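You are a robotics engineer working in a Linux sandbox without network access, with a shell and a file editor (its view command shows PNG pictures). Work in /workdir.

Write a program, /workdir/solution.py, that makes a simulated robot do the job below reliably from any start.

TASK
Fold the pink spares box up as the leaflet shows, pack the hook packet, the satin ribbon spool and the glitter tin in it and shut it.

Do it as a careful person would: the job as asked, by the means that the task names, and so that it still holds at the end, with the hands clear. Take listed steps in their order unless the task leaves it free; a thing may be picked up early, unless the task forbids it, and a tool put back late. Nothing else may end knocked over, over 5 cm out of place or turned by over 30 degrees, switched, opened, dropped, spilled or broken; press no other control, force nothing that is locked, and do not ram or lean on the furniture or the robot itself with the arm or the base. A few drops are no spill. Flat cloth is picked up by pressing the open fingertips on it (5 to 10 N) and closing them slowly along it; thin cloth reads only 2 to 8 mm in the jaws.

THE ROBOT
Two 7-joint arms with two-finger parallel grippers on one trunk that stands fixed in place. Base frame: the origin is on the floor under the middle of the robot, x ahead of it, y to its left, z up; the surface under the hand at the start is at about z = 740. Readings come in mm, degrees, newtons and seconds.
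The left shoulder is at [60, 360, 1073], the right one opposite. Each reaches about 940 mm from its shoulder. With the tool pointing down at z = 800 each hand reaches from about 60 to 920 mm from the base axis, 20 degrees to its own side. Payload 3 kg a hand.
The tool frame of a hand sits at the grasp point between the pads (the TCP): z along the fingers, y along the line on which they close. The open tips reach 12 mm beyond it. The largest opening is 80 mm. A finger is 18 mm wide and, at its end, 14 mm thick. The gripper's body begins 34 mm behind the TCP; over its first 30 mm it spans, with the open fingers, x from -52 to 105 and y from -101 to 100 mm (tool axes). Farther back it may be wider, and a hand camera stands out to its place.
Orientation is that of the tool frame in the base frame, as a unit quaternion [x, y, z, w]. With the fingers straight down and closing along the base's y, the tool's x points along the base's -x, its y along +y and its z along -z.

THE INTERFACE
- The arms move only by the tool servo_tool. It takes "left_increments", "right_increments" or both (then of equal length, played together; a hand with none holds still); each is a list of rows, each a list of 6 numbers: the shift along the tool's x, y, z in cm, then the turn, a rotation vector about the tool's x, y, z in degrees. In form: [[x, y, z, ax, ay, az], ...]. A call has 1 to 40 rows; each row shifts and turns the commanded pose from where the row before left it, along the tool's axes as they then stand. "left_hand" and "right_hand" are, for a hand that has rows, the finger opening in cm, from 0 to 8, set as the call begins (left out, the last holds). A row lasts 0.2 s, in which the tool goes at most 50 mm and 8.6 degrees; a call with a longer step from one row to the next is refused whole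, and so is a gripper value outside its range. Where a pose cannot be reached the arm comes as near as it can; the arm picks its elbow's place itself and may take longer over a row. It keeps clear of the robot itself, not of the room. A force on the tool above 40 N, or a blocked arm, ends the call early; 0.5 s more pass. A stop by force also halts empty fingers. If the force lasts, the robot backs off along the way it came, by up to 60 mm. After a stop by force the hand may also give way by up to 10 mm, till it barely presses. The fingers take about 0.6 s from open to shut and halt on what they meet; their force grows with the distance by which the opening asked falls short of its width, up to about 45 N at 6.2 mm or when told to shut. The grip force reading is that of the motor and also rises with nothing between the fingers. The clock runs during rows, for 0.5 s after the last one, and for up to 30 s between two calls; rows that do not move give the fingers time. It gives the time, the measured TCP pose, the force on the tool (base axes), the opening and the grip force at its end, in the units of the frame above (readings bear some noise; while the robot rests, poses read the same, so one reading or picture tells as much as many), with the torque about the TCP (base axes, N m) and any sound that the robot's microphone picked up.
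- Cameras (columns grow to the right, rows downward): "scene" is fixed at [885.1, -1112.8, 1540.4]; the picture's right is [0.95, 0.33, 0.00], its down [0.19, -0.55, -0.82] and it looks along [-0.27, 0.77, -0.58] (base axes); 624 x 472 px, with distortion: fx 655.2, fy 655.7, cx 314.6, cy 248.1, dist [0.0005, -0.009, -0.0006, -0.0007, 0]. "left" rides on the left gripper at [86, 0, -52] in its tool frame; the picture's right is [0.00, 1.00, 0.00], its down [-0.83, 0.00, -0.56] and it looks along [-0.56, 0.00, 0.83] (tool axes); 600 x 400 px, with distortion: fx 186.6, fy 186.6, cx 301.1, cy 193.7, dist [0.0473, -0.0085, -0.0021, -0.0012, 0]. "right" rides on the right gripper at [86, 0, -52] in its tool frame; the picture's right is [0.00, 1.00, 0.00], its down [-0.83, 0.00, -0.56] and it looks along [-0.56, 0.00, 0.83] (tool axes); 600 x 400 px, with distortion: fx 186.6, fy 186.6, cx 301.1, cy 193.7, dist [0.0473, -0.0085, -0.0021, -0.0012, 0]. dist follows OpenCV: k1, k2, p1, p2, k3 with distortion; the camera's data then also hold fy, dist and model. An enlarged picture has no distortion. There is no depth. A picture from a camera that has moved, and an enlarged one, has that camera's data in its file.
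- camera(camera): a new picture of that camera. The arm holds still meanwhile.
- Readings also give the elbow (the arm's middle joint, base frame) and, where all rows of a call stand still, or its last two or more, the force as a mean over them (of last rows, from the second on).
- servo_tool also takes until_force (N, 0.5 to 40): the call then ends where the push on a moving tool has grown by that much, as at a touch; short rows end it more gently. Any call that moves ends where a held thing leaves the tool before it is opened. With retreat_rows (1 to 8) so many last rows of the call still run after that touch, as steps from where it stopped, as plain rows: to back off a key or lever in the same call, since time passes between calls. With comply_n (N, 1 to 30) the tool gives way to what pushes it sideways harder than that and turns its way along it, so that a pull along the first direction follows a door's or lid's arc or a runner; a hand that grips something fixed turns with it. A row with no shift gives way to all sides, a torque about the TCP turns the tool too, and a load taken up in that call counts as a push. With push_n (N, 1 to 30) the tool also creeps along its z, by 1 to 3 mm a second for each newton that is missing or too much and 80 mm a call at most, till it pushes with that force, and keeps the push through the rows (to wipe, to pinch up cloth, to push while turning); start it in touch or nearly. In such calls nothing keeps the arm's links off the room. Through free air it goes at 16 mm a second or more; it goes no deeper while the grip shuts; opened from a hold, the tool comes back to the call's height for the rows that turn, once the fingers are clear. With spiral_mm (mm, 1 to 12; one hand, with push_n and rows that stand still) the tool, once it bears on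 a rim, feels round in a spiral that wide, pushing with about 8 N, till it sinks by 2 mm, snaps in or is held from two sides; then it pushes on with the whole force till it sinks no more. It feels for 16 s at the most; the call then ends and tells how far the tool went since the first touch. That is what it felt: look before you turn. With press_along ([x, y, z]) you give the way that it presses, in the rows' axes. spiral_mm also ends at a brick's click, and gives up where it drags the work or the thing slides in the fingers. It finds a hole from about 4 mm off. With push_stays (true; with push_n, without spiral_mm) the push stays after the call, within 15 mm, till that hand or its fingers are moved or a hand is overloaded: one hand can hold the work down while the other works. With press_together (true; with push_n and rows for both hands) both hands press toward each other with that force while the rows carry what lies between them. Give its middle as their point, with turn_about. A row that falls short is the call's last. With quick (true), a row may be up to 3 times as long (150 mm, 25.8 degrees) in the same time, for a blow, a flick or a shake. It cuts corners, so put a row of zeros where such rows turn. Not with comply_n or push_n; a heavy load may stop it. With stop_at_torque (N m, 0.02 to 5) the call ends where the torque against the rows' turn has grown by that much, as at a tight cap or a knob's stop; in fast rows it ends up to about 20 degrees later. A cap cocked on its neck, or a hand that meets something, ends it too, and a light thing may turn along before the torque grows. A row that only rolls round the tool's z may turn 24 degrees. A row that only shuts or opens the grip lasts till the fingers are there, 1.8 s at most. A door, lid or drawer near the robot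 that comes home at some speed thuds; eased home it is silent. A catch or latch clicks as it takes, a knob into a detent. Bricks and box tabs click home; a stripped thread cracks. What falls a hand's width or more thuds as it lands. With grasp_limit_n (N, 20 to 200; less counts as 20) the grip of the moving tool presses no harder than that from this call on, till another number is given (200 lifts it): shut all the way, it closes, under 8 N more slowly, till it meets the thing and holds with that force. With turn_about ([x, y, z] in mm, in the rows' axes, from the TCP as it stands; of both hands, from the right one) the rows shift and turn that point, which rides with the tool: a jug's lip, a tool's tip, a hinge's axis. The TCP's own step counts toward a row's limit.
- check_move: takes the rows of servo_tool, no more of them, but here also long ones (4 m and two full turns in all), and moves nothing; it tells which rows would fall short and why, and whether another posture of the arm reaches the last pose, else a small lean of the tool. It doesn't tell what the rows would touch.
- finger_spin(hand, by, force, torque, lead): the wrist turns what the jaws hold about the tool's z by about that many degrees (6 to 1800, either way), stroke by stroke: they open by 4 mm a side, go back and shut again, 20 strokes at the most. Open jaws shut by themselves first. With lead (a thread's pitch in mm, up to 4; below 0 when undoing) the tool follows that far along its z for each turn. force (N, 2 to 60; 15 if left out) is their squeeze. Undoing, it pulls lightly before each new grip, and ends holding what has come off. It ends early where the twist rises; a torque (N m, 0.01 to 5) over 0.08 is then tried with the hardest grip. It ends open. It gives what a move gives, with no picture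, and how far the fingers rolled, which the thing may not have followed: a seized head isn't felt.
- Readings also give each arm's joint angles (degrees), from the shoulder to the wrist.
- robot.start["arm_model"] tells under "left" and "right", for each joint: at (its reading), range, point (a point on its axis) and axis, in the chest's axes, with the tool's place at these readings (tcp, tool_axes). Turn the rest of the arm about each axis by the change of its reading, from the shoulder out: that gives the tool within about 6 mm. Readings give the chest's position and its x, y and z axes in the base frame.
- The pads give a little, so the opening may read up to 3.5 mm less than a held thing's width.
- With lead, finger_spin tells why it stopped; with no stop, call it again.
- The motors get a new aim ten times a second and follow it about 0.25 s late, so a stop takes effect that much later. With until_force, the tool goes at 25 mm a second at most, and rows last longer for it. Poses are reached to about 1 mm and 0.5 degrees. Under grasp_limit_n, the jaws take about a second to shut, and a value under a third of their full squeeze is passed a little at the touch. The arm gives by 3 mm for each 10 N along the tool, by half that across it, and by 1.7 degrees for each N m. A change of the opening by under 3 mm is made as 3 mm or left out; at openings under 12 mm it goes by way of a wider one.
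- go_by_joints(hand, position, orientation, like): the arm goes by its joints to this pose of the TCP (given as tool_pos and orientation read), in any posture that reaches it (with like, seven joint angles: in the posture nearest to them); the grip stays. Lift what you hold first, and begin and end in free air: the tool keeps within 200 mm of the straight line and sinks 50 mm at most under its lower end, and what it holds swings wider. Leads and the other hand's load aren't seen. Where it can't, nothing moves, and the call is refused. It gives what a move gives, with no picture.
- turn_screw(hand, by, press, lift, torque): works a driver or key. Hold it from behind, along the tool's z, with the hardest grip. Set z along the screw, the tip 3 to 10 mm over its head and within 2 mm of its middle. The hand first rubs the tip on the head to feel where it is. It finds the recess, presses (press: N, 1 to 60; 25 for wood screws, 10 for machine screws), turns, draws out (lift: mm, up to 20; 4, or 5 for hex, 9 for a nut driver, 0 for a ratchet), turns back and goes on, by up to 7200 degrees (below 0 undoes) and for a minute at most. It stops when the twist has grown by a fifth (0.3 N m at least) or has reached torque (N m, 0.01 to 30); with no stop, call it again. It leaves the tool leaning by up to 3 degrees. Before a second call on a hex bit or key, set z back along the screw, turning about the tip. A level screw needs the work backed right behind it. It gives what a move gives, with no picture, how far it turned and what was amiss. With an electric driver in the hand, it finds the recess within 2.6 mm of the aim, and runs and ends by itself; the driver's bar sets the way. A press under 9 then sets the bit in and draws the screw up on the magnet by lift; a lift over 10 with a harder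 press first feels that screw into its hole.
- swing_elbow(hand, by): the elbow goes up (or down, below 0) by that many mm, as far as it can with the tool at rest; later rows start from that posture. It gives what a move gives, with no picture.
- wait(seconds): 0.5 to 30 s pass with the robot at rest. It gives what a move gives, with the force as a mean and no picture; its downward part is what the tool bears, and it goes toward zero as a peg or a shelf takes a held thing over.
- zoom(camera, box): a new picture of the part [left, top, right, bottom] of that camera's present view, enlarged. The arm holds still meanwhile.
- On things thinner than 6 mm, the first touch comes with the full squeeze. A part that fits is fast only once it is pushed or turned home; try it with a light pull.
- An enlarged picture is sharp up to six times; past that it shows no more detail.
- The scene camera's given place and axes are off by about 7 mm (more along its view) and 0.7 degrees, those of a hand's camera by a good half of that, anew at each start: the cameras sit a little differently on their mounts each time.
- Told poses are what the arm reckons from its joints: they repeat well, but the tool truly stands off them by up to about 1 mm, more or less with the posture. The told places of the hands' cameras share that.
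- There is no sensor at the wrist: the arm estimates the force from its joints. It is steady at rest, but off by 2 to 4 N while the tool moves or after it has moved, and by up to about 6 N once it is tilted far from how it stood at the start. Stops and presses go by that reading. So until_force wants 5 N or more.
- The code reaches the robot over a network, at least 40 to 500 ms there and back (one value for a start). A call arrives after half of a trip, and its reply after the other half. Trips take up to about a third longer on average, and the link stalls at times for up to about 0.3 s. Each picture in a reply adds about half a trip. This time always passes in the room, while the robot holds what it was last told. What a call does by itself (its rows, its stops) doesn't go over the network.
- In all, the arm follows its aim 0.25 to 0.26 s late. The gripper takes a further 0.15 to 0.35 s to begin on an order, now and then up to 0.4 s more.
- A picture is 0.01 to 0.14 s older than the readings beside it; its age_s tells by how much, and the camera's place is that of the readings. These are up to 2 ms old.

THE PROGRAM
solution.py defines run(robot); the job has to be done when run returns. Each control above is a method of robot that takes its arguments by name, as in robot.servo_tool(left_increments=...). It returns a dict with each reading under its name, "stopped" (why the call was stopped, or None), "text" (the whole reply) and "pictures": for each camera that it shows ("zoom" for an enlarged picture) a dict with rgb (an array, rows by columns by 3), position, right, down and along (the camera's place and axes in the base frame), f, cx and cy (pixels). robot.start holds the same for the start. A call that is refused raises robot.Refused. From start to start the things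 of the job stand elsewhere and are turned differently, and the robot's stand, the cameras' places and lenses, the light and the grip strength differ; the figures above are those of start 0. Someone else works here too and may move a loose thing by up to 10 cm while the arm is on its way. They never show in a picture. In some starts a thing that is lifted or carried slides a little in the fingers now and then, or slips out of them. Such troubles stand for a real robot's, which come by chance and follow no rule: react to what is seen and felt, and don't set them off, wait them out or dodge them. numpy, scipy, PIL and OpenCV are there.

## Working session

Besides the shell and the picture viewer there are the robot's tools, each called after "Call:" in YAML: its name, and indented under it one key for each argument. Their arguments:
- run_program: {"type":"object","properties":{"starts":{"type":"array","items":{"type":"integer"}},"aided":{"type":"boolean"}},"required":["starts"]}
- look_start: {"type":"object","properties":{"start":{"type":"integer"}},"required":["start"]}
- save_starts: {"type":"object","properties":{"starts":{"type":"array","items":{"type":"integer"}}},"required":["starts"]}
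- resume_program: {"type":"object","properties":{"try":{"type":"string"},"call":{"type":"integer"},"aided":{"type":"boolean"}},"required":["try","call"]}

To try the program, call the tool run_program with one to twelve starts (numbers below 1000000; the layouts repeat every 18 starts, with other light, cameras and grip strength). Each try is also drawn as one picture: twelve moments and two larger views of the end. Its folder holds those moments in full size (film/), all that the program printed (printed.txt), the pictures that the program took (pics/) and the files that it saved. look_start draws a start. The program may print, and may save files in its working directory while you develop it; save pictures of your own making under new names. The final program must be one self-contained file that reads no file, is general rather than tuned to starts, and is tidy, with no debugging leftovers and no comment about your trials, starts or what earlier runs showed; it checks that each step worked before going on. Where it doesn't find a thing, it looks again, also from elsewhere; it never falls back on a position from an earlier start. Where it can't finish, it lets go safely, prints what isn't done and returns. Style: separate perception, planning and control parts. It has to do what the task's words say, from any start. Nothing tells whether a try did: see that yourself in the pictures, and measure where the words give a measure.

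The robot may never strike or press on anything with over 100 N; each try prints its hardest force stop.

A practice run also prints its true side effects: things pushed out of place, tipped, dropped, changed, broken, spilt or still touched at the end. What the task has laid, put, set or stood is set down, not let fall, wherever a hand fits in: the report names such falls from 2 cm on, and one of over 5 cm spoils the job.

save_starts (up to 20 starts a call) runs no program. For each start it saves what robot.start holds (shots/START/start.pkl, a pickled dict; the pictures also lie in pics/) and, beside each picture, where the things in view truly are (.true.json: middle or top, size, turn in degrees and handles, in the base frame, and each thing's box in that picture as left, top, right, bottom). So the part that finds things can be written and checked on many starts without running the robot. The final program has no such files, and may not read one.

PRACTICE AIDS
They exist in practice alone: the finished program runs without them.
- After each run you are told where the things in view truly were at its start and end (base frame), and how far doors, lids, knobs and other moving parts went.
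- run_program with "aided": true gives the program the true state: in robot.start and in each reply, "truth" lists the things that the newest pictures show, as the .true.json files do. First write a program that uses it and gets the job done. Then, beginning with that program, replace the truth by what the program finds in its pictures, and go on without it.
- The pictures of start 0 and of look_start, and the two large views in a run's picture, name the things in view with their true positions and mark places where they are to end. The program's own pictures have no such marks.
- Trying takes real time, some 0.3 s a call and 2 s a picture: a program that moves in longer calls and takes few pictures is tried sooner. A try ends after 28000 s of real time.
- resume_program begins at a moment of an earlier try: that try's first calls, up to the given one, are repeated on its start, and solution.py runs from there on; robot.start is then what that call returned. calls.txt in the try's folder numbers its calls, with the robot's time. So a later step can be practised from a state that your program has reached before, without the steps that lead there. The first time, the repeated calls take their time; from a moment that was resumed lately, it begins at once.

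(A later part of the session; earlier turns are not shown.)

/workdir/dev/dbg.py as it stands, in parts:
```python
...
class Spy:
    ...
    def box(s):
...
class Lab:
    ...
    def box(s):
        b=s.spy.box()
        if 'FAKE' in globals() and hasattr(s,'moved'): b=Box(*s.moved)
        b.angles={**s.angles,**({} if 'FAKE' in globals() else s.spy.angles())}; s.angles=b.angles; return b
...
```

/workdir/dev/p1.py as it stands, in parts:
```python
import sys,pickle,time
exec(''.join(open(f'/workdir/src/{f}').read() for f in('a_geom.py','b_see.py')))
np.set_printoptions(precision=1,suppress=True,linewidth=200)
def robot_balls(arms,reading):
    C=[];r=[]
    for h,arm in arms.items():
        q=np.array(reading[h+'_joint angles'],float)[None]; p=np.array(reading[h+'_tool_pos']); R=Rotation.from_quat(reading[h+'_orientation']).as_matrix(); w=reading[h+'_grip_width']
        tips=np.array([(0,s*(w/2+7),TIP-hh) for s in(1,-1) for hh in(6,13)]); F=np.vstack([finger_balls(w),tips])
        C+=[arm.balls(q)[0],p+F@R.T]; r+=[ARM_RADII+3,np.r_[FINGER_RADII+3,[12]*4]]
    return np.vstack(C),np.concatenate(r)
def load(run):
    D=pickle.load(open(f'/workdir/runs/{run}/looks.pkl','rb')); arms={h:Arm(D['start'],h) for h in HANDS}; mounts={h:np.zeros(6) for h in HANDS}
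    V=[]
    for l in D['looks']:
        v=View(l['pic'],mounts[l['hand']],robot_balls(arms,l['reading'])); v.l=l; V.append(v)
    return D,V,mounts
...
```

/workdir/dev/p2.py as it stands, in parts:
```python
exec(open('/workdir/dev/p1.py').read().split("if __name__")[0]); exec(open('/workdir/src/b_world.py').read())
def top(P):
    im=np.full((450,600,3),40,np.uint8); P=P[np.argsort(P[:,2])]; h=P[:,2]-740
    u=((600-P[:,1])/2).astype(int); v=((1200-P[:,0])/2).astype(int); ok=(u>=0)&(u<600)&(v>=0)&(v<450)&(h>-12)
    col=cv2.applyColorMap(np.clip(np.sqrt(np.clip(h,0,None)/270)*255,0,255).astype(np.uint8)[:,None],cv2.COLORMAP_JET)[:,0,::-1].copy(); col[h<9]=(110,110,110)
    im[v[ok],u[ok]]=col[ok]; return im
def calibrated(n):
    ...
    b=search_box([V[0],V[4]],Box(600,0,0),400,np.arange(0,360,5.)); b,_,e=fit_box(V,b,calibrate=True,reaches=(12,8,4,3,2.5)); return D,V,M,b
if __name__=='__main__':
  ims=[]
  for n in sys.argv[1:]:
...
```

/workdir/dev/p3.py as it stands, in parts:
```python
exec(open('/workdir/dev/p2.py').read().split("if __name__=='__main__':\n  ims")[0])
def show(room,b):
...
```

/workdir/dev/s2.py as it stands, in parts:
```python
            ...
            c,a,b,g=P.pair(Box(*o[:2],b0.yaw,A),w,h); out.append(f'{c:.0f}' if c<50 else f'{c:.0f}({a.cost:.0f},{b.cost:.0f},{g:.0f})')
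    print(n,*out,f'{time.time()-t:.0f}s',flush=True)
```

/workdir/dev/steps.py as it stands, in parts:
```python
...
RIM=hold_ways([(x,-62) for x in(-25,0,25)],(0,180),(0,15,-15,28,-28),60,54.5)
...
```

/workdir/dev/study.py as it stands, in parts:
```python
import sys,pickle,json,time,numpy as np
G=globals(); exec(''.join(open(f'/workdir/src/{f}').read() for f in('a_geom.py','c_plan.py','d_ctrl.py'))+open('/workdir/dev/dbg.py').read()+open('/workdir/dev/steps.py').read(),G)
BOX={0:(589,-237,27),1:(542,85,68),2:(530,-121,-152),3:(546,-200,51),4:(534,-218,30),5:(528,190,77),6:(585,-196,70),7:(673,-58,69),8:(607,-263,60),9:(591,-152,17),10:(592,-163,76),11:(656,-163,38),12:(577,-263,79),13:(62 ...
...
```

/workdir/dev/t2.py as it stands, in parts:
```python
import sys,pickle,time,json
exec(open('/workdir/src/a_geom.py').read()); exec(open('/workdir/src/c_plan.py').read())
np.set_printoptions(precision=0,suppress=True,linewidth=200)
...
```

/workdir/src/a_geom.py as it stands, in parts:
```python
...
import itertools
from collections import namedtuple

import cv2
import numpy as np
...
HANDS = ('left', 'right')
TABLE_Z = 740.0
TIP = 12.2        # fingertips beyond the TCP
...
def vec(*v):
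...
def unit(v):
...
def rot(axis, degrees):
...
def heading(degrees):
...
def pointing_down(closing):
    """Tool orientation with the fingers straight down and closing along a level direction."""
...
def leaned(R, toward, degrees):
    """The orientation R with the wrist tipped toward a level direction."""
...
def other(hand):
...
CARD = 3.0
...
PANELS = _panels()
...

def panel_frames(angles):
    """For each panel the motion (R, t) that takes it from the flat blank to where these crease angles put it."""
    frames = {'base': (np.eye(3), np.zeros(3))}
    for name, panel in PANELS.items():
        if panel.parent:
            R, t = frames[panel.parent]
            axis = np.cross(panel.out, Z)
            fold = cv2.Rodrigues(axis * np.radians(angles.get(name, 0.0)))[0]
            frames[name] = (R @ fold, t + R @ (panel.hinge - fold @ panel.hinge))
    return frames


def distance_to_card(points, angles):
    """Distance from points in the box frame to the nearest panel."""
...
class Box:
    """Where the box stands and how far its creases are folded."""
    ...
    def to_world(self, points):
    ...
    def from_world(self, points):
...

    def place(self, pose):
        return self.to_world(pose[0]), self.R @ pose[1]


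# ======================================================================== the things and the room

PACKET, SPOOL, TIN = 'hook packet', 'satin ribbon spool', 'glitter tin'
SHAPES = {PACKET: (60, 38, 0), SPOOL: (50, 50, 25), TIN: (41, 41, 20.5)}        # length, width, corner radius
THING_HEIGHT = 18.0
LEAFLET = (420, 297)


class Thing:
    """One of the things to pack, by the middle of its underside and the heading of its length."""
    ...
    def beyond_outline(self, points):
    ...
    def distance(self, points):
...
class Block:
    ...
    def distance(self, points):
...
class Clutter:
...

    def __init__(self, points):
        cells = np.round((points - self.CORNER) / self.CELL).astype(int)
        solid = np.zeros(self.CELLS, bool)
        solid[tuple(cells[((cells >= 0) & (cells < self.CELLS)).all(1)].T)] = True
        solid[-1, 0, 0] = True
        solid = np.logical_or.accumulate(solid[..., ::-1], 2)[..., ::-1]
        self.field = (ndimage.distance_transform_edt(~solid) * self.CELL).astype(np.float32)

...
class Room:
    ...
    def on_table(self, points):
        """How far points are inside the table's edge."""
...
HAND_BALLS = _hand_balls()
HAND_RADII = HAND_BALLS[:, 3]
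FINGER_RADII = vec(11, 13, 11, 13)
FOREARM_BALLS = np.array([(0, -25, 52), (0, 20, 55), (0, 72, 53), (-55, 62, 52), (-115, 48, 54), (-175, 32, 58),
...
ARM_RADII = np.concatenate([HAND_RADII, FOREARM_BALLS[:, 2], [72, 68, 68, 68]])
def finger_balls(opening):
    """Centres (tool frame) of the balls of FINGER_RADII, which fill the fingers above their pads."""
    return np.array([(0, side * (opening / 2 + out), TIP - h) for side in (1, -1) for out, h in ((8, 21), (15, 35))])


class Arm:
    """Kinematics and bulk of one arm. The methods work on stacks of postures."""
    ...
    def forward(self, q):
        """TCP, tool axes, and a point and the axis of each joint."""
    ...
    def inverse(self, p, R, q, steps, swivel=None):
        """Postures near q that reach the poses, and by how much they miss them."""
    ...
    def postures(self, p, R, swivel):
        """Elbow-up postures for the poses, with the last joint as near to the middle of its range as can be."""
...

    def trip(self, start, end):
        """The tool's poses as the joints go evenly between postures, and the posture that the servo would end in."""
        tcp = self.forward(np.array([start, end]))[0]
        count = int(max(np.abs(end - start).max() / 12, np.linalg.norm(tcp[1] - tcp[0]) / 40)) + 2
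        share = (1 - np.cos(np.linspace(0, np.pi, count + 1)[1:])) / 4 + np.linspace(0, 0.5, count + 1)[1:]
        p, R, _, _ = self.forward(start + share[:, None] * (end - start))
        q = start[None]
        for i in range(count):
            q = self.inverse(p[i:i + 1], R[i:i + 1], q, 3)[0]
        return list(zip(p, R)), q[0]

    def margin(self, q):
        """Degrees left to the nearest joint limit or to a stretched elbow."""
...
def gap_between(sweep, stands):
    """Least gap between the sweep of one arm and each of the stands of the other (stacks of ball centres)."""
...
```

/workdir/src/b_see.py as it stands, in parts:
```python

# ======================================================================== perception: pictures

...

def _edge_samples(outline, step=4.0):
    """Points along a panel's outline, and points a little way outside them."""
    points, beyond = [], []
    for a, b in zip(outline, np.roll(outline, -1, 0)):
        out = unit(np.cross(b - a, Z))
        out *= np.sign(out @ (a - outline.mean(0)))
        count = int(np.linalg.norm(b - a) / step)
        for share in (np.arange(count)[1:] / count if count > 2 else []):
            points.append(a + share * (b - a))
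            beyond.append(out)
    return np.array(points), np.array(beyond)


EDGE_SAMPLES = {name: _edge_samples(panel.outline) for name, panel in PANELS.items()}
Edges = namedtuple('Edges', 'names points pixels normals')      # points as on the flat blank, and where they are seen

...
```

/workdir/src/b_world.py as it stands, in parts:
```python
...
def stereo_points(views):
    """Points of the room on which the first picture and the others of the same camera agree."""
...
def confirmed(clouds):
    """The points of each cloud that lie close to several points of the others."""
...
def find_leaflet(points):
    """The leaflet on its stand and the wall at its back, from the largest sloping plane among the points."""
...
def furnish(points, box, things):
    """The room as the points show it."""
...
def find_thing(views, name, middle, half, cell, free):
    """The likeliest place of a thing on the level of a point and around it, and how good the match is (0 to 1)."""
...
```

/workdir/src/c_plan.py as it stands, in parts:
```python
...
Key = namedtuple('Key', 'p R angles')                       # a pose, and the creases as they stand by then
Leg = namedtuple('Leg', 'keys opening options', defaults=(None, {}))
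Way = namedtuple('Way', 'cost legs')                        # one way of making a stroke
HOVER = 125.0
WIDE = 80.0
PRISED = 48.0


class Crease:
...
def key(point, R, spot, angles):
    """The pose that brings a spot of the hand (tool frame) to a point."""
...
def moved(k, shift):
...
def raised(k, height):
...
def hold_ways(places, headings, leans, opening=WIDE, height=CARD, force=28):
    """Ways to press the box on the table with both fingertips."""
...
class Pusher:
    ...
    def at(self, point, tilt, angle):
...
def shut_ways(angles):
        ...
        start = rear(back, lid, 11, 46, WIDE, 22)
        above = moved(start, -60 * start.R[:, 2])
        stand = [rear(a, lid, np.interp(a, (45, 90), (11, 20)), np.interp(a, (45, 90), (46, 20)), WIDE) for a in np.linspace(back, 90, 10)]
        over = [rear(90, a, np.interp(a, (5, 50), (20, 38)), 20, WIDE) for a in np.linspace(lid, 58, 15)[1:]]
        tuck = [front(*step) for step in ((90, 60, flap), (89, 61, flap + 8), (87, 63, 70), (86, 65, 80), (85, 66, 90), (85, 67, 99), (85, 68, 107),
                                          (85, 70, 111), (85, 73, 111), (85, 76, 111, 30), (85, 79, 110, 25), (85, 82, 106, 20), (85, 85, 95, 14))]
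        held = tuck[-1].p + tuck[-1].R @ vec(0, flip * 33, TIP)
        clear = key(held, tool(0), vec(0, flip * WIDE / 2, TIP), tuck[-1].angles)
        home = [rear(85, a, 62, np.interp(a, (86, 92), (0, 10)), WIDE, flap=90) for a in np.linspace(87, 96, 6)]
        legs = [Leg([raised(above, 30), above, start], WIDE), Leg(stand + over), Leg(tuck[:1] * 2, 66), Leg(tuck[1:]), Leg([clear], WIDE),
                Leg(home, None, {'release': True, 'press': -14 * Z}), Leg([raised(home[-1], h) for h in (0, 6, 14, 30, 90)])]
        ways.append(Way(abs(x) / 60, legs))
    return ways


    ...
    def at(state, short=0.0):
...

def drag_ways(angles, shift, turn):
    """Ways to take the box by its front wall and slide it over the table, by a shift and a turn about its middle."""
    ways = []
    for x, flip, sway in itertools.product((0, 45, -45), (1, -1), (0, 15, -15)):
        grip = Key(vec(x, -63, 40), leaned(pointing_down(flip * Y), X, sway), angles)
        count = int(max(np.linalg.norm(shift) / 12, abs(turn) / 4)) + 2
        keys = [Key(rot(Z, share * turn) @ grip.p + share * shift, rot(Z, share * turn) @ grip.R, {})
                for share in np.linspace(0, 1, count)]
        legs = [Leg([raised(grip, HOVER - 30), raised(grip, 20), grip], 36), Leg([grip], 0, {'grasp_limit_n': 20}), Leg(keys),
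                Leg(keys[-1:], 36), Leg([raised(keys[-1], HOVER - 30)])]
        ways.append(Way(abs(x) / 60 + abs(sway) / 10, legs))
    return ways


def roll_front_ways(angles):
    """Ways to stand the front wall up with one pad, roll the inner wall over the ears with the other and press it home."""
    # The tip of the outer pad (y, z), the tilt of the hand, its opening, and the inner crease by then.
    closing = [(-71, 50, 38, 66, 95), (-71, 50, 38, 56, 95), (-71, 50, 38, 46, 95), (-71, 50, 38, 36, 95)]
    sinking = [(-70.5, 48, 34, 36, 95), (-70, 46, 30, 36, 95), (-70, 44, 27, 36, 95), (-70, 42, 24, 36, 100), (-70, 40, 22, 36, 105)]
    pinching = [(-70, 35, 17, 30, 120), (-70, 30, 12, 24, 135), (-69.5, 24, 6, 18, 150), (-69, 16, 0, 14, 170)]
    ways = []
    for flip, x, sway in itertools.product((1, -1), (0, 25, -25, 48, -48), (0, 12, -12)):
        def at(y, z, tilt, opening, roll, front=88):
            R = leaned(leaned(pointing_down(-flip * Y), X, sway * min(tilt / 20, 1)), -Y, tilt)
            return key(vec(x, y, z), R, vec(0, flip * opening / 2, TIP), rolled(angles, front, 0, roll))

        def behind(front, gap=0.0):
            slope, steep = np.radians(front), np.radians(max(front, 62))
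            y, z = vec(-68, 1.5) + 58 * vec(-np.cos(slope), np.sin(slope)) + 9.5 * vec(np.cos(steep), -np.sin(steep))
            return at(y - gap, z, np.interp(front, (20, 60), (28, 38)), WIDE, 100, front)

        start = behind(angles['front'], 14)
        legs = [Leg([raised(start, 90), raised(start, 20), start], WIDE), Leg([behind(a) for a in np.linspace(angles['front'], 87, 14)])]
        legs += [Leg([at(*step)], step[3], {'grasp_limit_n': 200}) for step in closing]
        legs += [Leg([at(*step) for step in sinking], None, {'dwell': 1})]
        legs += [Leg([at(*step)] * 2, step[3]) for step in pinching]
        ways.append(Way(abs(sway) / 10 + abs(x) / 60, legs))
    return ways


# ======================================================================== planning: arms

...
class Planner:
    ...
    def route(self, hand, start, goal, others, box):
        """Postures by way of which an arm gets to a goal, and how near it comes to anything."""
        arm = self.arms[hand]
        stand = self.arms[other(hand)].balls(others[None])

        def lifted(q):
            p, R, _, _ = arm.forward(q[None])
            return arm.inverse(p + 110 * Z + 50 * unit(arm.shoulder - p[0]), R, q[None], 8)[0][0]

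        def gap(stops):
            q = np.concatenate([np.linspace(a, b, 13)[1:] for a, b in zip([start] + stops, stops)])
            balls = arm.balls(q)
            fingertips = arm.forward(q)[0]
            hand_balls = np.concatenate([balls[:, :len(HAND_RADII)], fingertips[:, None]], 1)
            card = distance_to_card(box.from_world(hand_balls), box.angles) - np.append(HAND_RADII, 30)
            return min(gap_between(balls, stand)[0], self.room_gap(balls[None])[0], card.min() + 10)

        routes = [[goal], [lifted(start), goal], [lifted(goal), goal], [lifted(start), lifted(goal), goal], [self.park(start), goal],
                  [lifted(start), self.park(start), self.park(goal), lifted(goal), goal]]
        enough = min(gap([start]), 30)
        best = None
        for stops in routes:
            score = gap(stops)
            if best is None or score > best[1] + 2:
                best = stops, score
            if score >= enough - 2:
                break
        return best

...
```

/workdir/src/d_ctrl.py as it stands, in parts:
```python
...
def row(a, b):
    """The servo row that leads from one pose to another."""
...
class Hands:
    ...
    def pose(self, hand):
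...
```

View /workdir/dev/m.png

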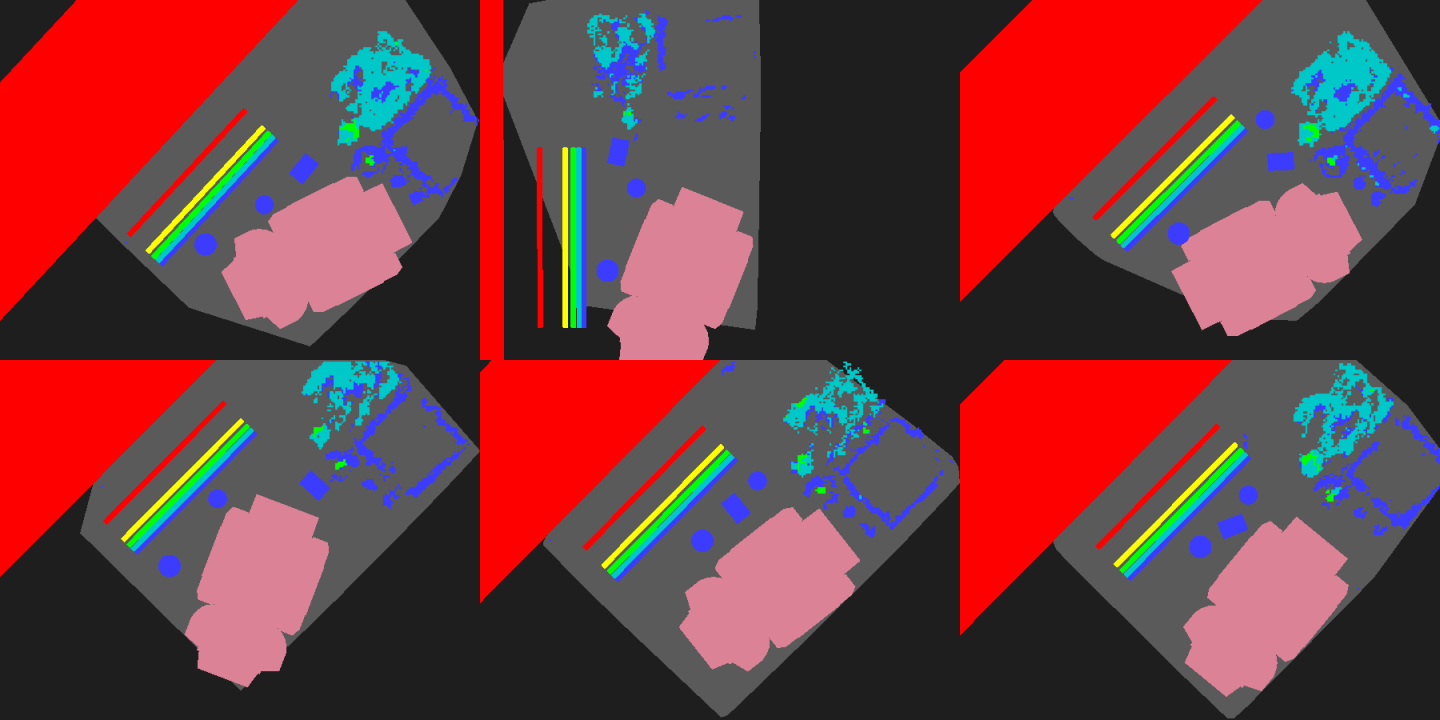

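```bash
cd /workdir; cp src/c_plan.py dev/c_plan_v5.py; cp src/d_ctrl.py dev/d_ctrl_v5.py; python3 - <<'E'
p='/workdir/src/a_geom.py'; s=open(p).read()
s=s.replace('''    def place(self, pose):
        return self.to_world(pose[0]), self.R @ pose[1]
''','''    def place(self, pose):
        return self.to_world(pose[0]), self.R @ pose[1]

    def changed(self, angles=(), shift=np.zeros(3), turn=0.0):
        """The box with other crease angles, or after a shift (in its own frame) and a turn."""
        x, y, z = self.to_world(shift)
        return Box(x, y, self.yaw + turn, {**self.angles, **dict(angles)}, z)

    def apart(self, other):
        """How far the corners of the base are from those of another place."""
        return np.linalg.norm(self.to_world(PANELS['base'].outline) - other.to_world(PANELS['base'].outline), axis=1).max()
''')
s=s.replace("FINGER_RADII = vec(11, 13, 11, 13)","FINGER_RADII = vec(11, 13, 11, 13, 9, 9)")
s=s.replace('''    """Centres (tool frame) of the balls of FINGER_RADII, which fill the fingers above their pads."""
    return np.array([(0, side * (opening / 2 + out), TIP - h) for side in (1, -1) for out, h in ((8, 21), (15, 35))])''',
'''    """Centres (tool frame) of the balls of FINGER_RADII: four for the shanks of the fingers, then two for their tips."""
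    side, out, height = vec(1, 1, -1, -1, 1, -1), vec(8, 15, 8, 15, 7, 7), vec(21, 35, 21, 35, 9, 9)
    across = side * (np.asarray(opening)[..., None] / 2 + out)
    return across[..., None] * Y + (TIP - height)[:, None] * Z''')
s=s.replace('''    def __init__(self, points):
        cells = np.round((points - self.CORNER) / self.CELL).astype(int)
        solid''','''    def __init__(self, points):
        points = points + np.clip(points[:, 2:] - TABLE_Z - 35, 0, 25) * Z        # the tips of thin things hardly show
        cells = np.round((points - self.CORNER) / self.CELL).astype(int)
        solid''')
open(p,'w').write(s)

p='/workdir/src/c_plan.py'; s=open(p).read()
s=s.replace("Leg(home, None, {'release': True, 'press': -14 * Z})","Leg(home, None, {'release': True, 'dwell': 1})")
s=s.replace("for a in np.linspace(87, 96, 6)]","for a in np.linspace(87, 95, 6)]")
s=s.replace("""        legs += [Leg([at(*step)] * 2, step[3]) for step in pinching]
""","""        legs += [Leg([at(*step)] * 2, step[3]) for step in pinching]
        pinch = legs[-1].keys[-1]
        legs += [Leg([pinch] * 4, 8, {'snap': Y}), Leg([raised(pinch, 10), raised(pinch, HOVER - 15)])]
""")
a=s.index("def drag_ways"); b=s.index("def roll_front_ways")
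s=s[:a]+s[b:]
a=s.index("# ======================================================================== planning: arms")
s=s[:a]+'''def move_ways(angles, shift, turn):
    """Ways to slide the box over the table: by its front wall once that stands, else under two fingertips."""
    shares = np.linspace(0, 1, int(max(np.linalg.norm(shift) / 12, abs(turn) / 4)) + 2)

    def along(grip):
        return [Key(rot(Z, share * turn) @ grip.p + share * shift, rot(Z, share * turn) @ grip.R, {}) for share in shares]

    ways = []
    if angles.get('front', 0) > 80:
        for x, flip, sway in itertools.product((0, 45, -45), (1, -1), (0, 15, -15)):
            grip = Key(vec(x, -63, 40), leaned(pointing_down(flip * Y), X, sway), angles)
            keys = along(grip)
            legs = [Leg([raised(grip, HOVER - 30), raised(grip, 20), grip], 36), Leg([grip], 0, {'grasp_limit_n': 20}), Leg(keys),
                    Leg(keys[-1:], 36), Leg([raised(keys[-1], HOVER - 30)])]
            ways.append(Way(abs(x) / 60 + abs(sway) / 10, legs))
    else:
        for cost, (down,) in hold_ways([(0, 0), (0, 50), (0, 105)], range(0, 360, 45), (0, 15, -15)):
            keys, push = along(down.keys[-1]), {'push': -14 * Z}
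            legs = [Leg([k._replace(angles=angles) for k in down.keys], WIDE), Leg(keys[:1] * 3, None, push), Leg(keys, None, push),
                    Leg([raised(keys[-1], h) for h in (6, 16, HOVER)])]
            ways.append(Way(cost + abs(down.keys[-1].p[1]) / 100, legs))
    return ways


# A grip on a thing: the side of its outline that the jaws close across (0 its length, 1 its width) and the hand's lean.
Grip = namedtuple('Grip', 'across lean')
GRIP_HEIGHT = 12.0
# For each grip on the packet, where the things go in the box and the heading along which the jaws close there.
SLOTS = ({PACKET: (-12, 31, 0), SPOOL: (-24, -21, 0), TIN: (47, -2, 90)},
         {PACKET: (33, 20, 0), SPOOL: (-22, -24, 0), TIN: (-28, 30, 0)})


def gripping(foot, closing, lean, angles):
    R = pointing_down(heading(closing))
    return key(foot + GRIP_HEIGHT * Z, leaned(R, R[:, 0], lean), (TIP - 5) * Z, angles)


def pick_ways(box, thing, grip):
    """Ways to take a thing up from the table."""
    width = SHAPES[thing.name][grip.across]
    closings = thing.yaw - box.yaw + 90 * grip.across + np.arange(0, 360, 180 if thing.name == PACKET else 20)
    ways = []
    for closing, play in itertools.product(closings, (20, 11)):
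        down = gripping(box.from_world(thing.foot), closing, grip.lean, box.angles)
        above = [moved(raised(down, 14), -gap * down.R[:, 2]) for gap in (95, 40, 12)]
        legs = [Leg(above, width + play), Leg([raised(down, 14), down], None, {'until_force': 14}), Leg([down], 0, {'grasp_limit_n': 24}),
                Leg([raised(down, 14), above[1], moved(above[1], -35 * down.R[:, 2])])]
        ways.append(Way(abs(grip.lean) / 8 + (play < 20), legs))
    return ways


def free_slots(name, grip, packed, wanted):
    """Places in the box (as things in its frame) and closing headings that leave room for the jaws, the best first."""
    slots = []
    for dx, dy, closing in itertools.product(range(-96, 97, 6), range(-60, 61, 6), (0, 90)):
        thing = Thing(name, vec(wanted[0] + dx, wanted[1] + dy, CARD), closing - 90 * grip.across)
        jaws = thing.foot + np.outer((1, -1), heading(closing)) * (SHAPES[name][grip.across] / 2 + 13)
        outline = thing.outline()
        if (np.abs(outline[:, :2] - (0, 1.5)) < (76, 52)).all() and (np.abs(jaws[:, :2] - (0, 1.5)) < (67, 43)).all():
            if all(other.beyond_outline(outline).min() > 4 and other.beyond_outline(jaws).min() > 12 for other in packed):
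                slots.append((np.hypot(dx, dy) / 8 + 2 * (closing != wanted[2]), thing, closing))
    return sorted(slots, key=lambda slot: slot[0])[:4]


def place_ways(angles, grip, slots):
    """Ways to set a thing down in the box. A leaning hand has to stay a little higher, to clear the rim."""
    ways = []
    for (cost, thing, closing), flip, short in itertools.product(slots, (0, 180), (0, 4, 8, 12)):
        down = gripping(thing.foot + short * Z, closing + flip, grip.lean, angles)
        legs = [Leg([raised(down, 85), raised(down, 55)], SHAPES[thing.name][grip.across]), Leg([raised(down, h) for h in (30, 12, 4, 0)]),
                Leg([down] * 2, SHAPES[thing.name][grip.across] + 9), Leg([raised(down, h) for h in (15, 50, 110)])]
        ways.append(Way(cost + short / 3, legs))
    return ways


# ======================================================================== planning: the steps of the leaflet
# A stroke is done when its crease stands at the least angle or more; leaves tells how it should leave the creases.

Stroke = namedtuple('Stroke', 'what ways holds crease least leaves')
ROUND = range(0, 360, 45)
LEANS = (0, 18, -18, 34, -34)
ON_BACK = hold_ways([(x, 104) for x in (-52, 0, 52)], (90, 270), (0, 10, -10))
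ON_LID = hold_ways([(x, 160) for x in (-25, 0, 25)], (0, 180), (0, 15, -15))
ON_RIM = hold_ways([(x, -62) for x in (-25, 0, 25)], (0, 180), (0, 15, -15, 28, -28), 60, RIM)
ASTRIDE_RIM = hold_ways([(x, -62) for x in (-66, -33, 0, 33, 66)], ROUND, LEANS + (45, -45), 0, RIM, 20)
ON_CORNER = hold_ways([(x, -71) for x in (-82, 82)], range(0, 360, 15), (45, -45), 0, RIM, 20)


def raising(name, holds, shifts, squeeze, peak, force, leaves):
    return [Stroke(f'prise up the {name}', partial(prise_ways, name, shifts=shifts, squeeze=squeeze), holds, name, 5, {name: 12}),
            Stroke(f'fold the {name} over', partial(overfold_ways, name, shifts=shifts, peak=peak, force=force), holds, name,
                   leaves[name] - 16, leaves)]


def side_step(tag, sign):
    holds = hold_ways([(-sign * x, 0) for x in (15, 35, 52)], (60, 90, 120, 240, 270, 300), (0, 12, -12, 24, -24, 36, -36), 56)
    return raising('side' + tag, holds, (0, 22, -22, 42, -42), 11, 140, 26, {'side' + tag: 85})


def ear_step(name, holds):
    return [Stroke(f'turn the {name} in', partial(ear_ways, name), holds, name, 68, {name: 85})]


def front_step():
    locked = {name: 90 for name in ('front', 'top', 'inner', 'side+', 'side-', 'front ear+', 'front ear-')}
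    return raising('inner', ON_BACK, (0, 14, -14), 16, 138, 0, {'inner': 78, 'top': 8}) + [
        Stroke('lift the front wall', lift_front_ways, ON_BACK, 'front', 13, {'front': 20}),
        Stroke('roll the inner wall in', roll_front_ways, ON_BACK, 'front', 82, locked)]


def wing_step(tag, sign):
    holds = hold_ways([(-sign * x, y) for x in (18, 42) for y in (150, 190)], range(0, 360, 30), LEANS, 50)
    return raising('wing' + tag, holds, (0, 12, -12), 13, 157, 0, {'wing' + tag: 90})


def folding_steps():
    sides = (('+', 1), ('-', -1))
    on_lid = {sign: hold_ways([(-sign * x, y) for x, y in ((0, 215), (45, 215), (45, 180))], ROUND, LEANS, 50) for _, sign in sides}
    by_flap = hold_ways([(x, y) for x in (-35, 0, 35) for y in (143, 170)], ROUND, LEANS, 50)
    return [*[side_step(tag, sign) for tag, sign in sides], *[ear_step('front ear' + tag, ON_LID + ON_BACK) for tag, _ in sides], front_step(),
            *[ear_step('back ear' + tag, ON_RIM + on_lid[sign]) for tag, sign in sides], *[wing_step(tag, sign) for tag, sign in sides],
            raising('flap', by_flap, (0, 35, -35), 13, 104, 0, {'flap': 55}),
            [Stroke('lift the back wall', lift_back_ways, ASTRIDE_RIM, 'back', 15, {'back': 23}),
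             Stroke('stand the back wall up', swing_ways, ASTRIDE_RIM, 'back', 31, {'back': 38})]]


SHUT = [Stroke('shut the lid', shut_ways, ON_CORNER, 'lid', 84, {'back': 88, 'lid': 93, 'flap': 86, 'back ear+': 90, 'back ear-': 90})]


# ======================================================================== planning: arms

Choice = namedtuple('Choice', 'cost hand legs postures')
Pair = namedtuple('Pair', 'cost work hold')
SWIVELS = (0, 35, -25)
FORBIDDEN = 100
COMFORTABLE = 11
MOVES = sorted([(length * heading(angle), turn) for length in (0, 30, 60, 100, 145) for angle in (range(0, 360, 30) if length else [0])
                for turn in (0, 18, -18, 40, -40)][1:], key=lambda move: np.linalg.norm(move[0]) + 2.5 * abs(move[1]))


def shortfall(gap, least, wanted):
    """A cost that grows as a gap falls below the wanted one, and forbids it under the least."""
    return np.where(gap < least, FORBIDDEN + least - gap, 4 * (np.maximum(wanted - gap, 0) / (wanted - least)) ** 2)


def held_keys(way):
    """The keys of a stroke during which the other hand holds the box."""
    return [k for leg in itertools.takewhile(lambda leg: 'release' not in leg.options, way.legs) for k in leg.keys]


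def openings(way):
    """The opening of the jaws at each key."""
    widths = itertools.accumulate((leg.opening for leg in way.legs), lambda last, new: last if new is None else new)
    return [width for width, leg in zip(widths, way.legs) for _ in leg.keys]


class Planner:
    """Chooses among ways, hands and postures those that keep clear of limits, card, room and the other arm."""

    def __init__(self, start):
        self.arms = {hand: Arm(start, hand) for hand in HANDS}
        self.room = None
        self.failures = []      # choices that have gone wrong; those like them are avoided

    def rate(self, hand, box, ways, states=None, but=None):
        """All ways in all elbow swivels: their choices, and the balls that the arm sweeps."""
        arm = self.arms[hand]
        keys = [[k for leg in way.legs for k in leg.keys] for way in ways]
        local, turned = np.array([[k.p for k in row] for row in keys]), np.array([[k.R for k in row] for row in keys])
        p, R = box.to_world(local), box.R @ turned
        fingers = p[:, :, None] + finger_balls(np.array([openings(way) for way in ways])) @ R.transpose(0, 1, 3, 2)
        palm = p[:, :, None] + HAND_BALLS[:, :3] @ R.transpose(0, 1, 3, 2)
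        spread = [0]
        for i in range(1, p.shape[1]):
            if i == p.shape[1] - 1 or np.abs(p[:, i] - p[:, spread[-1]]).max() > 12 or p[0, i, 2] < p[0, i + 1, 2] - 8:
                spread.append(i)

        cost = np.array([way.cost for way in ways], float)
        for failure in self.failures:
            first = failure.legs[0].keys[0]
            cost += 6 * (failure.hand == hand) * (np.linalg.norm(local[:, 0] - first.p, axis=1) < 20) * ((turned[:, 0] * first.R).sum((1, 2)) > 2.95)
        card = np.inf
        for i in spread:
            bulk, radii = box.from_world(palm[:, i]), HAND_RADII
            if states:
                bulk, radii = np.concatenate([bulk, box.from_world(fingers[:, i, :4])], 1), np.concatenate([radii, FINGER_RADII[:4]])
            for angles in states or [keys[0][i].angles]:
                card = np.minimum(card, (distance_to_card(bulk, angles) - radii).min(1))
        cost += shortfall(card, -1, 7) + shortfall((self.room.distance(fingers[:, spread], but) - FINGER_RADII).min((1, 2)), -1, 7)
        cost += shortfall((self.room.distance(palm[:, spread], but) - HAND_RADII).min((1, 2)), 5, 25)
        if 'hold' in ways[0].legs[0].options:
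            cost += shortfall(self.room.on_table(fingers[:, -1, 4:]).min(1), -15, 15)

        hopeful = np.argsort(cost)[:max(1, (cost < FORBIDDEN).sum())]
        chosen, swivel = np.tile(hopeful, len(SWIVELS)), np.repeat(SWIVELS, len(hopeful))
        path, miss = arm.track(p[chosen], R[chosen], swivel)
        balls = np.stack([arm.balls(path[:, i]) for i in spread], 1)
        links, radii = balls[:, :, len(HAND_RADII):], ARM_RADII[len(HAND_RADII):]
        cost = cost[chosen] + np.abs(swivel) / 50 + np.where(miss > 1.5, FORBIDDEN + miss, 0) + shortfall(arm.margin(path).min(1), 3, 18)
        cost += shortfall((balls[..., 2] - ARM_RADII).min((1, 2)) - box.origin[2], 21, 30)
        cost += shortfall((self.room.distance(links) - radii).min((1, 2)), 5, 35)
        held = np.array(spread) < len(held_keys(ways[0]))
        return [Choice(c, hand, ways[i].legs, q) for c, i, q in zip(cost, chosen, path)], balls[:, held]

    def ranked(self, hand, box, ways, **options):
        """The choices that are not forbidden (or else the least bad one), the best first, with their sweeps."""
        choices, balls = self.rate(hand, box, ways, **options)
        costs = np.array([c.cost for c in choices])
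        order = np.argsort(costs)[:max(1, (costs < FORBIDDEN).sum())]
        return [choices[i] for i in order], balls[order]

    def alone(self, box, ways, hands=HANDS, **options):
        return min((self.ranked(hand, box, ways, **options)[0][0] for hand in hands), key=lambda c: c.cost)

    def pair(self, box, works, holds, present=None, limit=np.inf):
        """The best stroke together with the best hold for the other hand. A present hold is kept if it serves."""
        states = list({tuple(round(a / 20) for a in k.angles.values()): k.angles for k in held_keys(works[0])}.values())
        best = Pair(limit, None, None)
        for strokes, sweeps in sorted((self.ranked(hand, box, works) for hand in HANDS), key=lambda found: found[0][0].cost):
            if strokes[0].cost - 3 * (present is not None) > best.cost:
                continue
            grips, stands = self.ranked(other(strokes[0].hand), box, holds, states=states)
            costs = np.array([c.cost - 3 * (present is not None and c.legs is present.legs and c.hand == present.hand) for c in grips])
            for stroke, sweep in zip(strokes[:30], sweeps):
                hopeful = np.flatnonzero(stroke.cost + costs < best.cost)
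                if len(hopeful):
                    total = stroke.cost + costs[hopeful] + 2 * shortfall(gap_between(sweep, stands[hopeful, -1]), 11, 30)
                    if total.min() < best.cost:
                        best = Pair(total.min(), stroke, grips[hopeful[total.argmin()]])
        return best

    def beside(self, box, works, hand, others):
        """The best stroke for a hand while the other arm stands in a given posture."""
        strokes, sweeps = self.ranked(hand, box, works)
        stand = self.arms[other(hand)].balls(others[None])
        costs = [c.cost + 2 * shortfall(gap_between(sweep, stand)[0], 6, 30) for c, sweep in zip(strokes[:30], sweeps)]
        return strokes[np.argmin(costs)]._replace(cost=min(costs))

    def strain(self, box, strokes, limit=np.inf):
        """By how much a row of strokes is harder than is comfortable, counted up to a limit."""
        boxes = itertools.accumulate(strokes[:-1], lambda box, stroke: box.changed(stroke.leaves), initial=box)
        total = 0.0
        for stroke, state in reversed(list(zip(strokes, boxes))):
            total += max(self.pair(state, stroke.ways(state.angles), stroke.holds, limit=limit - total + COMFORTABLE).cost - COMFORTABLE, 0)
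            if total >= limit - 1e-6:
                return limit
        return total

    def may_move(self, box, shift, turn):
        """Whether the box can slide that way without touching anything or leaving the table."""
        card = np.concatenate([EDGE_SAMPLES[name][0][::2] @ R.T + t for name, (R, t) in panel_frames(box.angles).items() if name != 'top'])
        places = [box.changed(shift=share * shift, turn=share * turn) for share in np.linspace(0, 1, 7)]
        gaps = self.room.distance(np.array([place.to_world(card) for place in places]))
        edges = [self.room.on_table(place.to_world(PANELS['base'].outline)).min() for place in places]
        return bool((gaps >= np.minimum(gaps[0] - 1, 9)).all()) and min(edges) >= min(edges[0], 12)

    def better_place(self, box, strain):
        """A move of the box that lowers the strain of what comes next, and the stroke that makes it; None if there is none."""
        least, best, since = strain(box, np.inf) - 3, None, 0
        for shift, turn in MOVES:
            since += best is not None
            if least < 2 or since > 70:
                break
            if self.may_move(box, shift, turn):
                cost = strain(box.changed(shift=shift, turn=turn), min(least, FORBIDDEN / 2))
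                if cost < min(least, FORBIDDEN / 2):
                    drag = self.alone(box, move_ways(box.angles, shift, turn))
                    if drag.cost < 2 * COMFORTABLE:
                        least, best = cost - 1, (shift, turn, drag)
        return best

    def transfer(self, box, thing, packed, layout):
        """The best grip on a thing, with the strokes that pick it up and set it down in the box."""
        best = (np.inf,)
        for across in (0, 1) if thing.name == PACKET else (0,):
            slots = free_slots(thing.name, Grip(across, 0), packed, SLOTS[across if thing.name == PACKET else layout][thing.name])
            for lean, hand in itertools.product((0, 12, -12, 22, -22, 32, -32), HANDS) if slots else ():
                if abs(lean) / 8 < best[0]:
                    grip = Grip(across, lean)
                    pick = self.alone(box, pick_ways(box, thing, grip), (hand,), but=thing.name)
                    if pick.cost < best[0]:
                        place = self.alone(box, place_ways(box.angles, grip, slots), (hand,), states=[box.angles], but=thing.name)
                        best = min(best, (pick.cost + place.cost, grip, pick, slots), key=lambda found: found[0])
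        return best

    def park(self, q):
        """A posture drawn back high on the arm's own side, with the hand turned as it is in q."""
        return vec(8, -30, 0, 146, 0, 64, np.clip(q[6], -180, 90))

    def route(self, hand, start, goal, others, box):
        """Postures by way of which an arm gets to a goal, and how near it comes to anything."""
        arm = self.arms[hand]
        stand = self.arms[other(hand)].balls(others[None])

        def lifted(q):
            p, R, _, _ = arm.forward(q[None])
            return arm.inverse(p + 110 * Z + 50 * unit(arm.shoulder - p[0]), R, q[None], 8)[0][0]

        def gap(stops):
            q = np.concatenate([np.linspace(a, b, 17)[1:] for a, b in zip([start] + stops, stops)])
            p, R, _, _ = arm.forward(q)
            balls = arm.balls(q)
            tips = p[:, None] + np.outer((-1, 0, 1), 40 * Y) @ R.transpose(0, 2, 1)
            bulk, radii = np.concatenate([tips, balls], 1), np.concatenate([[22] * 3, ARM_RADII])
            card = distance_to_card(box.from_world(bulk), box.angles) - radii
            return min(gap_between(balls, stand)[0], (self.room.distance(bulk) - radii).min(), card.min() + 10)

        routes = [[goal], [lifted(start), goal], [lifted(goal), goal], [lifted(start), lifted(goal), goal], [self.park(start), goal],
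                  [lifted(start), self.park(start), self.park(goal), lifted(goal), goal]]
        enough = min(gap([start]), self.arms[hand].clearance(goal, stand), 30)
        best = None
        for stops in routes:
            score = gap(stops)
            if best is None or score > best[1] + 2:
                best = stops, score
            if score >= enough - 2:
                break
        return best[0], best[1] >= min(enough - 2, 3)

    def in_the_way(self, choice, start, others):
        """Whether the other arm comes near a stroke or the straight trip to it."""
        q = np.concatenate([np.linspace(start, choice.postures[0], 10), choice.postures[::3]])
        return gap_between(self.arms[choice.hand].balls(q), self.arms[other(choice.hand)].balls(others[None]))[0] < 35
'''
s=s.replace("min(gap([start]), self.arms[hand].clearance(goal, stand), 30)","min(gap([start]), gap_between(arm.balls(goal[None]), stand)[0], 30)")
s=s.replace("and how near it comes to anything.","and whether it keeps clear of everything.")
s=s.replace("PRISED = 48.0\n","PRISED = 48.0\nRIM = 54.5\n")
open(p,'w').write(s)

p='/workdir/src/a_geom.py'; s=open(p).read()
s=s.replace("from collections import namedtuple\n","from collections import namedtuple\nfrom functools import partial\n")
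s=s.replace('''    def trip(self, start, end):''','''    def track(self, p, R, swivel):
        """The postures in which the servo would follow rows of poses, and its largest miss in each row."""
        q, miss = self.postures(p[:, 0], R[:, 0], swivel)
        path = [q]
        for i in range(1, p.shape[1]):
            if np.abs(p[:, i] - p[:, i - 1]).max() + np.abs(R[:, i] - R[:, i - 1]).max() > 1e-6:
                far = np.abs(p[:, i] - p[:, i - 1]).max() > 25 or np.abs(R[:, i] - R[:, i - 1]).max() > 0.1
                q, error = self.inverse(p[:, i], R[:, i], q, 5 if far else 3)
                miss = np.maximum(miss, error)
            path.append(q)
        return np.stack(path, 1), miss

    def trip(self, start, end):''')
# edge samples belong to the box
b=open('/workdir/src/b_see.py').read()
i=b.index("def _edge_samples"); j=b.index("Edges = namedtuple")
s=s.replace("def panel_frames(angles):",b[i:j].rstrip()+"\n\n\ndef panel_frames(angles):")
open('/workdir/src/b_see.py','w').write(b[:i]+b[j:])
open(p,'w').write(s)
E
cat > dev/s5.py <<'E'
"""offline plan check on surveyed rooms: python3 dev/s5.py N.."""
import sys,pickle,time,os
exec(''.join(open(f'/workdir/src/{f}').read() for f in('a_geom.py','b_see.py','b_world.py','c_plan.py')))
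np.set_printoptions(precision=0,suppress=True)
def world(n):
    st,P,b,th=pickle.load(open(f'/workdir/dev/worlds/{n}.pkl','rb')); b=Box(*b); pl=Planner(st); pl.room=furnish(P,b,{k:Thing(k,*v) for k,v in th.items()}); return pl,b
def walk(n):
    pl,b=world(n); out=[]; t=time.time()
    def step(S):
        nonlocal b
        t0=time.time(); m=pl.better_place(b,lambda bb,lim:pl.strain(bb,S,lim))
        if m: b=b.changed(shift=m[0],turn=m[1]); out.append(f'MOVE{m[0][:2]}{m[1]}({m[2].cost:.0f})')
        for s in S:
            p=pl.pair(b,s.ways(b.angles),s.holds); out.append(f"{s.crease.replace('front ear','fe').replace('back ear','be') if s is S[0] else ''}:{p.cost:.0f}{p.work.hand[0]}"); b=b.changed(s.leaves)
        if time.time()-t0>15: out.append(f'[{time.time()-t0:.0f}s]')
    for S in folding_steps(): step(S)
    packed=[]; lay=0
    for k in SHAPES:
        c,g,pick,slots=pl.transfer(b,pl.room.things[k],packed,lay); lay=g.across if k==PACKET else lay; packed.append(slots[0][1]); del pl.room.things[k]
        out.append(f'{k[:4]}:{pick.cost:.0f}+{c-pick.cost:.0f}{pick.hand[0]}/{g.across},{g.lean},s{slots[0][0]:.0f}')
    step(SHUT); print(n,*out,f'{time.time()-t:.0f}s',flush=True)
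if __name__=='__main__':
    for n in sys.argv[1:]: walk(n)
E
mkdir -p dev/worlds; cat > /tmp/a.py <<'E'
exec(open('/workdir/dev/p2.py').read().split("if __name__=='__main__':\n  ims")[0].replace("F=np.vstack([finger_balls(w),tips])","F=finger_balls(w)"))
for n in sys.argv[1:]:
    D,V,M,b=calibrated(n); P=confirmed([stereo_points(np.roll(V[i:i+4],k).tolist()) for i in(0,4) for k in(0,2)])
    L=find_leaflet(P); free=lambda s:(distance_to_card(b.from_world(s),{})>12)&(L[0].distance(s)>12)&(L[1].distance(s)>130)
    th={k:find_thing(V,k,vec(680,0,740),420,3.,free)[0] for k in SHAPES}
    pickle.dump(({k:v for k,v in D['start'].items() if k not in('pictures','truth')},P,(*b.origin[:2],b.yaw),{k:(t.foot,t.yaw) for k,t in th.items()}),open(f'/workdir/dev/worlds/{n}.pkl','wb'))
E
sed -i 's/F=np.vstack(\[finger_balls(w),tips\])/F=finger_balls(w)/; s/np.r_\[FINGER_RADII+3,\[12\]\*4\]/FINGER_RADII+4/' dev/p1.py
export OMP_NUM_THREADS=1 OPENBLAS_NUM_THREADS=1; (python3 /tmp/a.py 0 1 2 & python3 /tmp/a.py 7 11 13; wait); (timeout 500 python3 dev/s5.py 1 7 13 & timeout 500 python3 dev/s5.py 0 2 11; wait)
```

```text
0 side+:3r :2r MOVE[ 0. 30.]18(0) side-:9r :1r [24s] fe+:2r fe-:0r inner:0r :1r :0r :4r be+:2r be-:1r wing+:7l :1l MOVE[0. 0.]40(0) wing-:14r :5r [199s] MOVE[0. 0.]-40(0) flap:11l :2l [160s] back:1l :5l hook:0+1r/0,0,s0 sati:0+1r/0,0,s0 glit:0+2l/0,0,s0 MOVE[0. 0.]18(0) lid:5l 430s
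2 side+:4r :2r side-:8l :1l fe+:1l fe-:1l inner:0l :0l :1l :4l be+:3r be-:2l wing+:7r :6r wing-:10r :7r flap:15r :2r back:1r :0r hook:0+1r/0,0,s0 sati:0+1l/0,0,s0 glit:263+4r/0,-22,s0 lid:2r 40sTraceback (most recent call last):
  File "/workdir/dev/s5.py", line 23, in <module>
    for n in sys.argv[1:]: walk(n)
                           ~~~~^^^
  File "/workdir/dev/s5.py", line 19, in walk
    c,g,pick,slots=pl.transfer(b,pl.room.things[k],packed,lay); lay=g.across if k==PACKET else lay; packed.append(slots[0][1]); del pl.room.things[k]
    ^^^^^^^^^^^^^^
ValueError: not enough values to unpack (expected 4, got 1)
```

```bash
cd /workdir; export OMP_NUM_THREADS=1 OPENBLAS_NUM_THREADS=1; cat > /tmp/a.py <<'E'
exec(open('/workdir/dev/s5.py').read().split("if __name__")[0])
import cProfile,pstats
pl,b=world(0); F=folding_steps(); b=b.changed({k:v for S in F[:7] for s in S for k,v in s.leaves.items()})
pr=cProfile.Profile(); pr.enable(); print(pl.strain(b,F[8])); pr.disable(); pstats.Stats(pr).sort_stats('cumtime').print_stats(14)
E
python3 /tmp/a.py | grep -v '^$' | cut -c1-130
```

```text
200.30482910510005
         758722 function calls (755464 primitive calls) in 6.255 seconds
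   Ordered by: cumulative time
   List reduced from 221 to 14 due to restriction <14>
   ncalls  tottime  percall  cumtime  percall filename:lineno(function)
        1    0.002    0.002    6.257    6.257 <string>:1211(strain)
        2    0.008    0.004    6.084    3.042 <string>:1187(pair)
      108    3.618    0.033    3.734    0.035 <string>:357(gap_between)
        8    0.001    0.000    2.335    0.292 <string>:1177(ranked)
        8    0.017    0.002    2.334    0.292 <string>:1137(rate)
      148    0.422    0.003    1.170    0.008 <string>:126(distance_to_card)
        8    0.005    0.001    0.894    0.112 <string>:319(track)
      174    0.170    0.001    0.881    0.005 <string>:293(inverse)
    16421    0.782    0.000    0.782    0.000 {method 'reduce' of 'numpy.ufunc' objects}
     4006    0.003    0.000    0.722    0.000 {method 'max' of 'numpy.ndarray' objects}
15380/12122    0.006    0.000    0.507    0.000 {built-in method builtins.sorted}
        6    0.000    0.000    0.503    0.084 <string>:1191(<genexpr>)
        8    0.001    0.000    0.353    0.044 <string>:308(postures)
```

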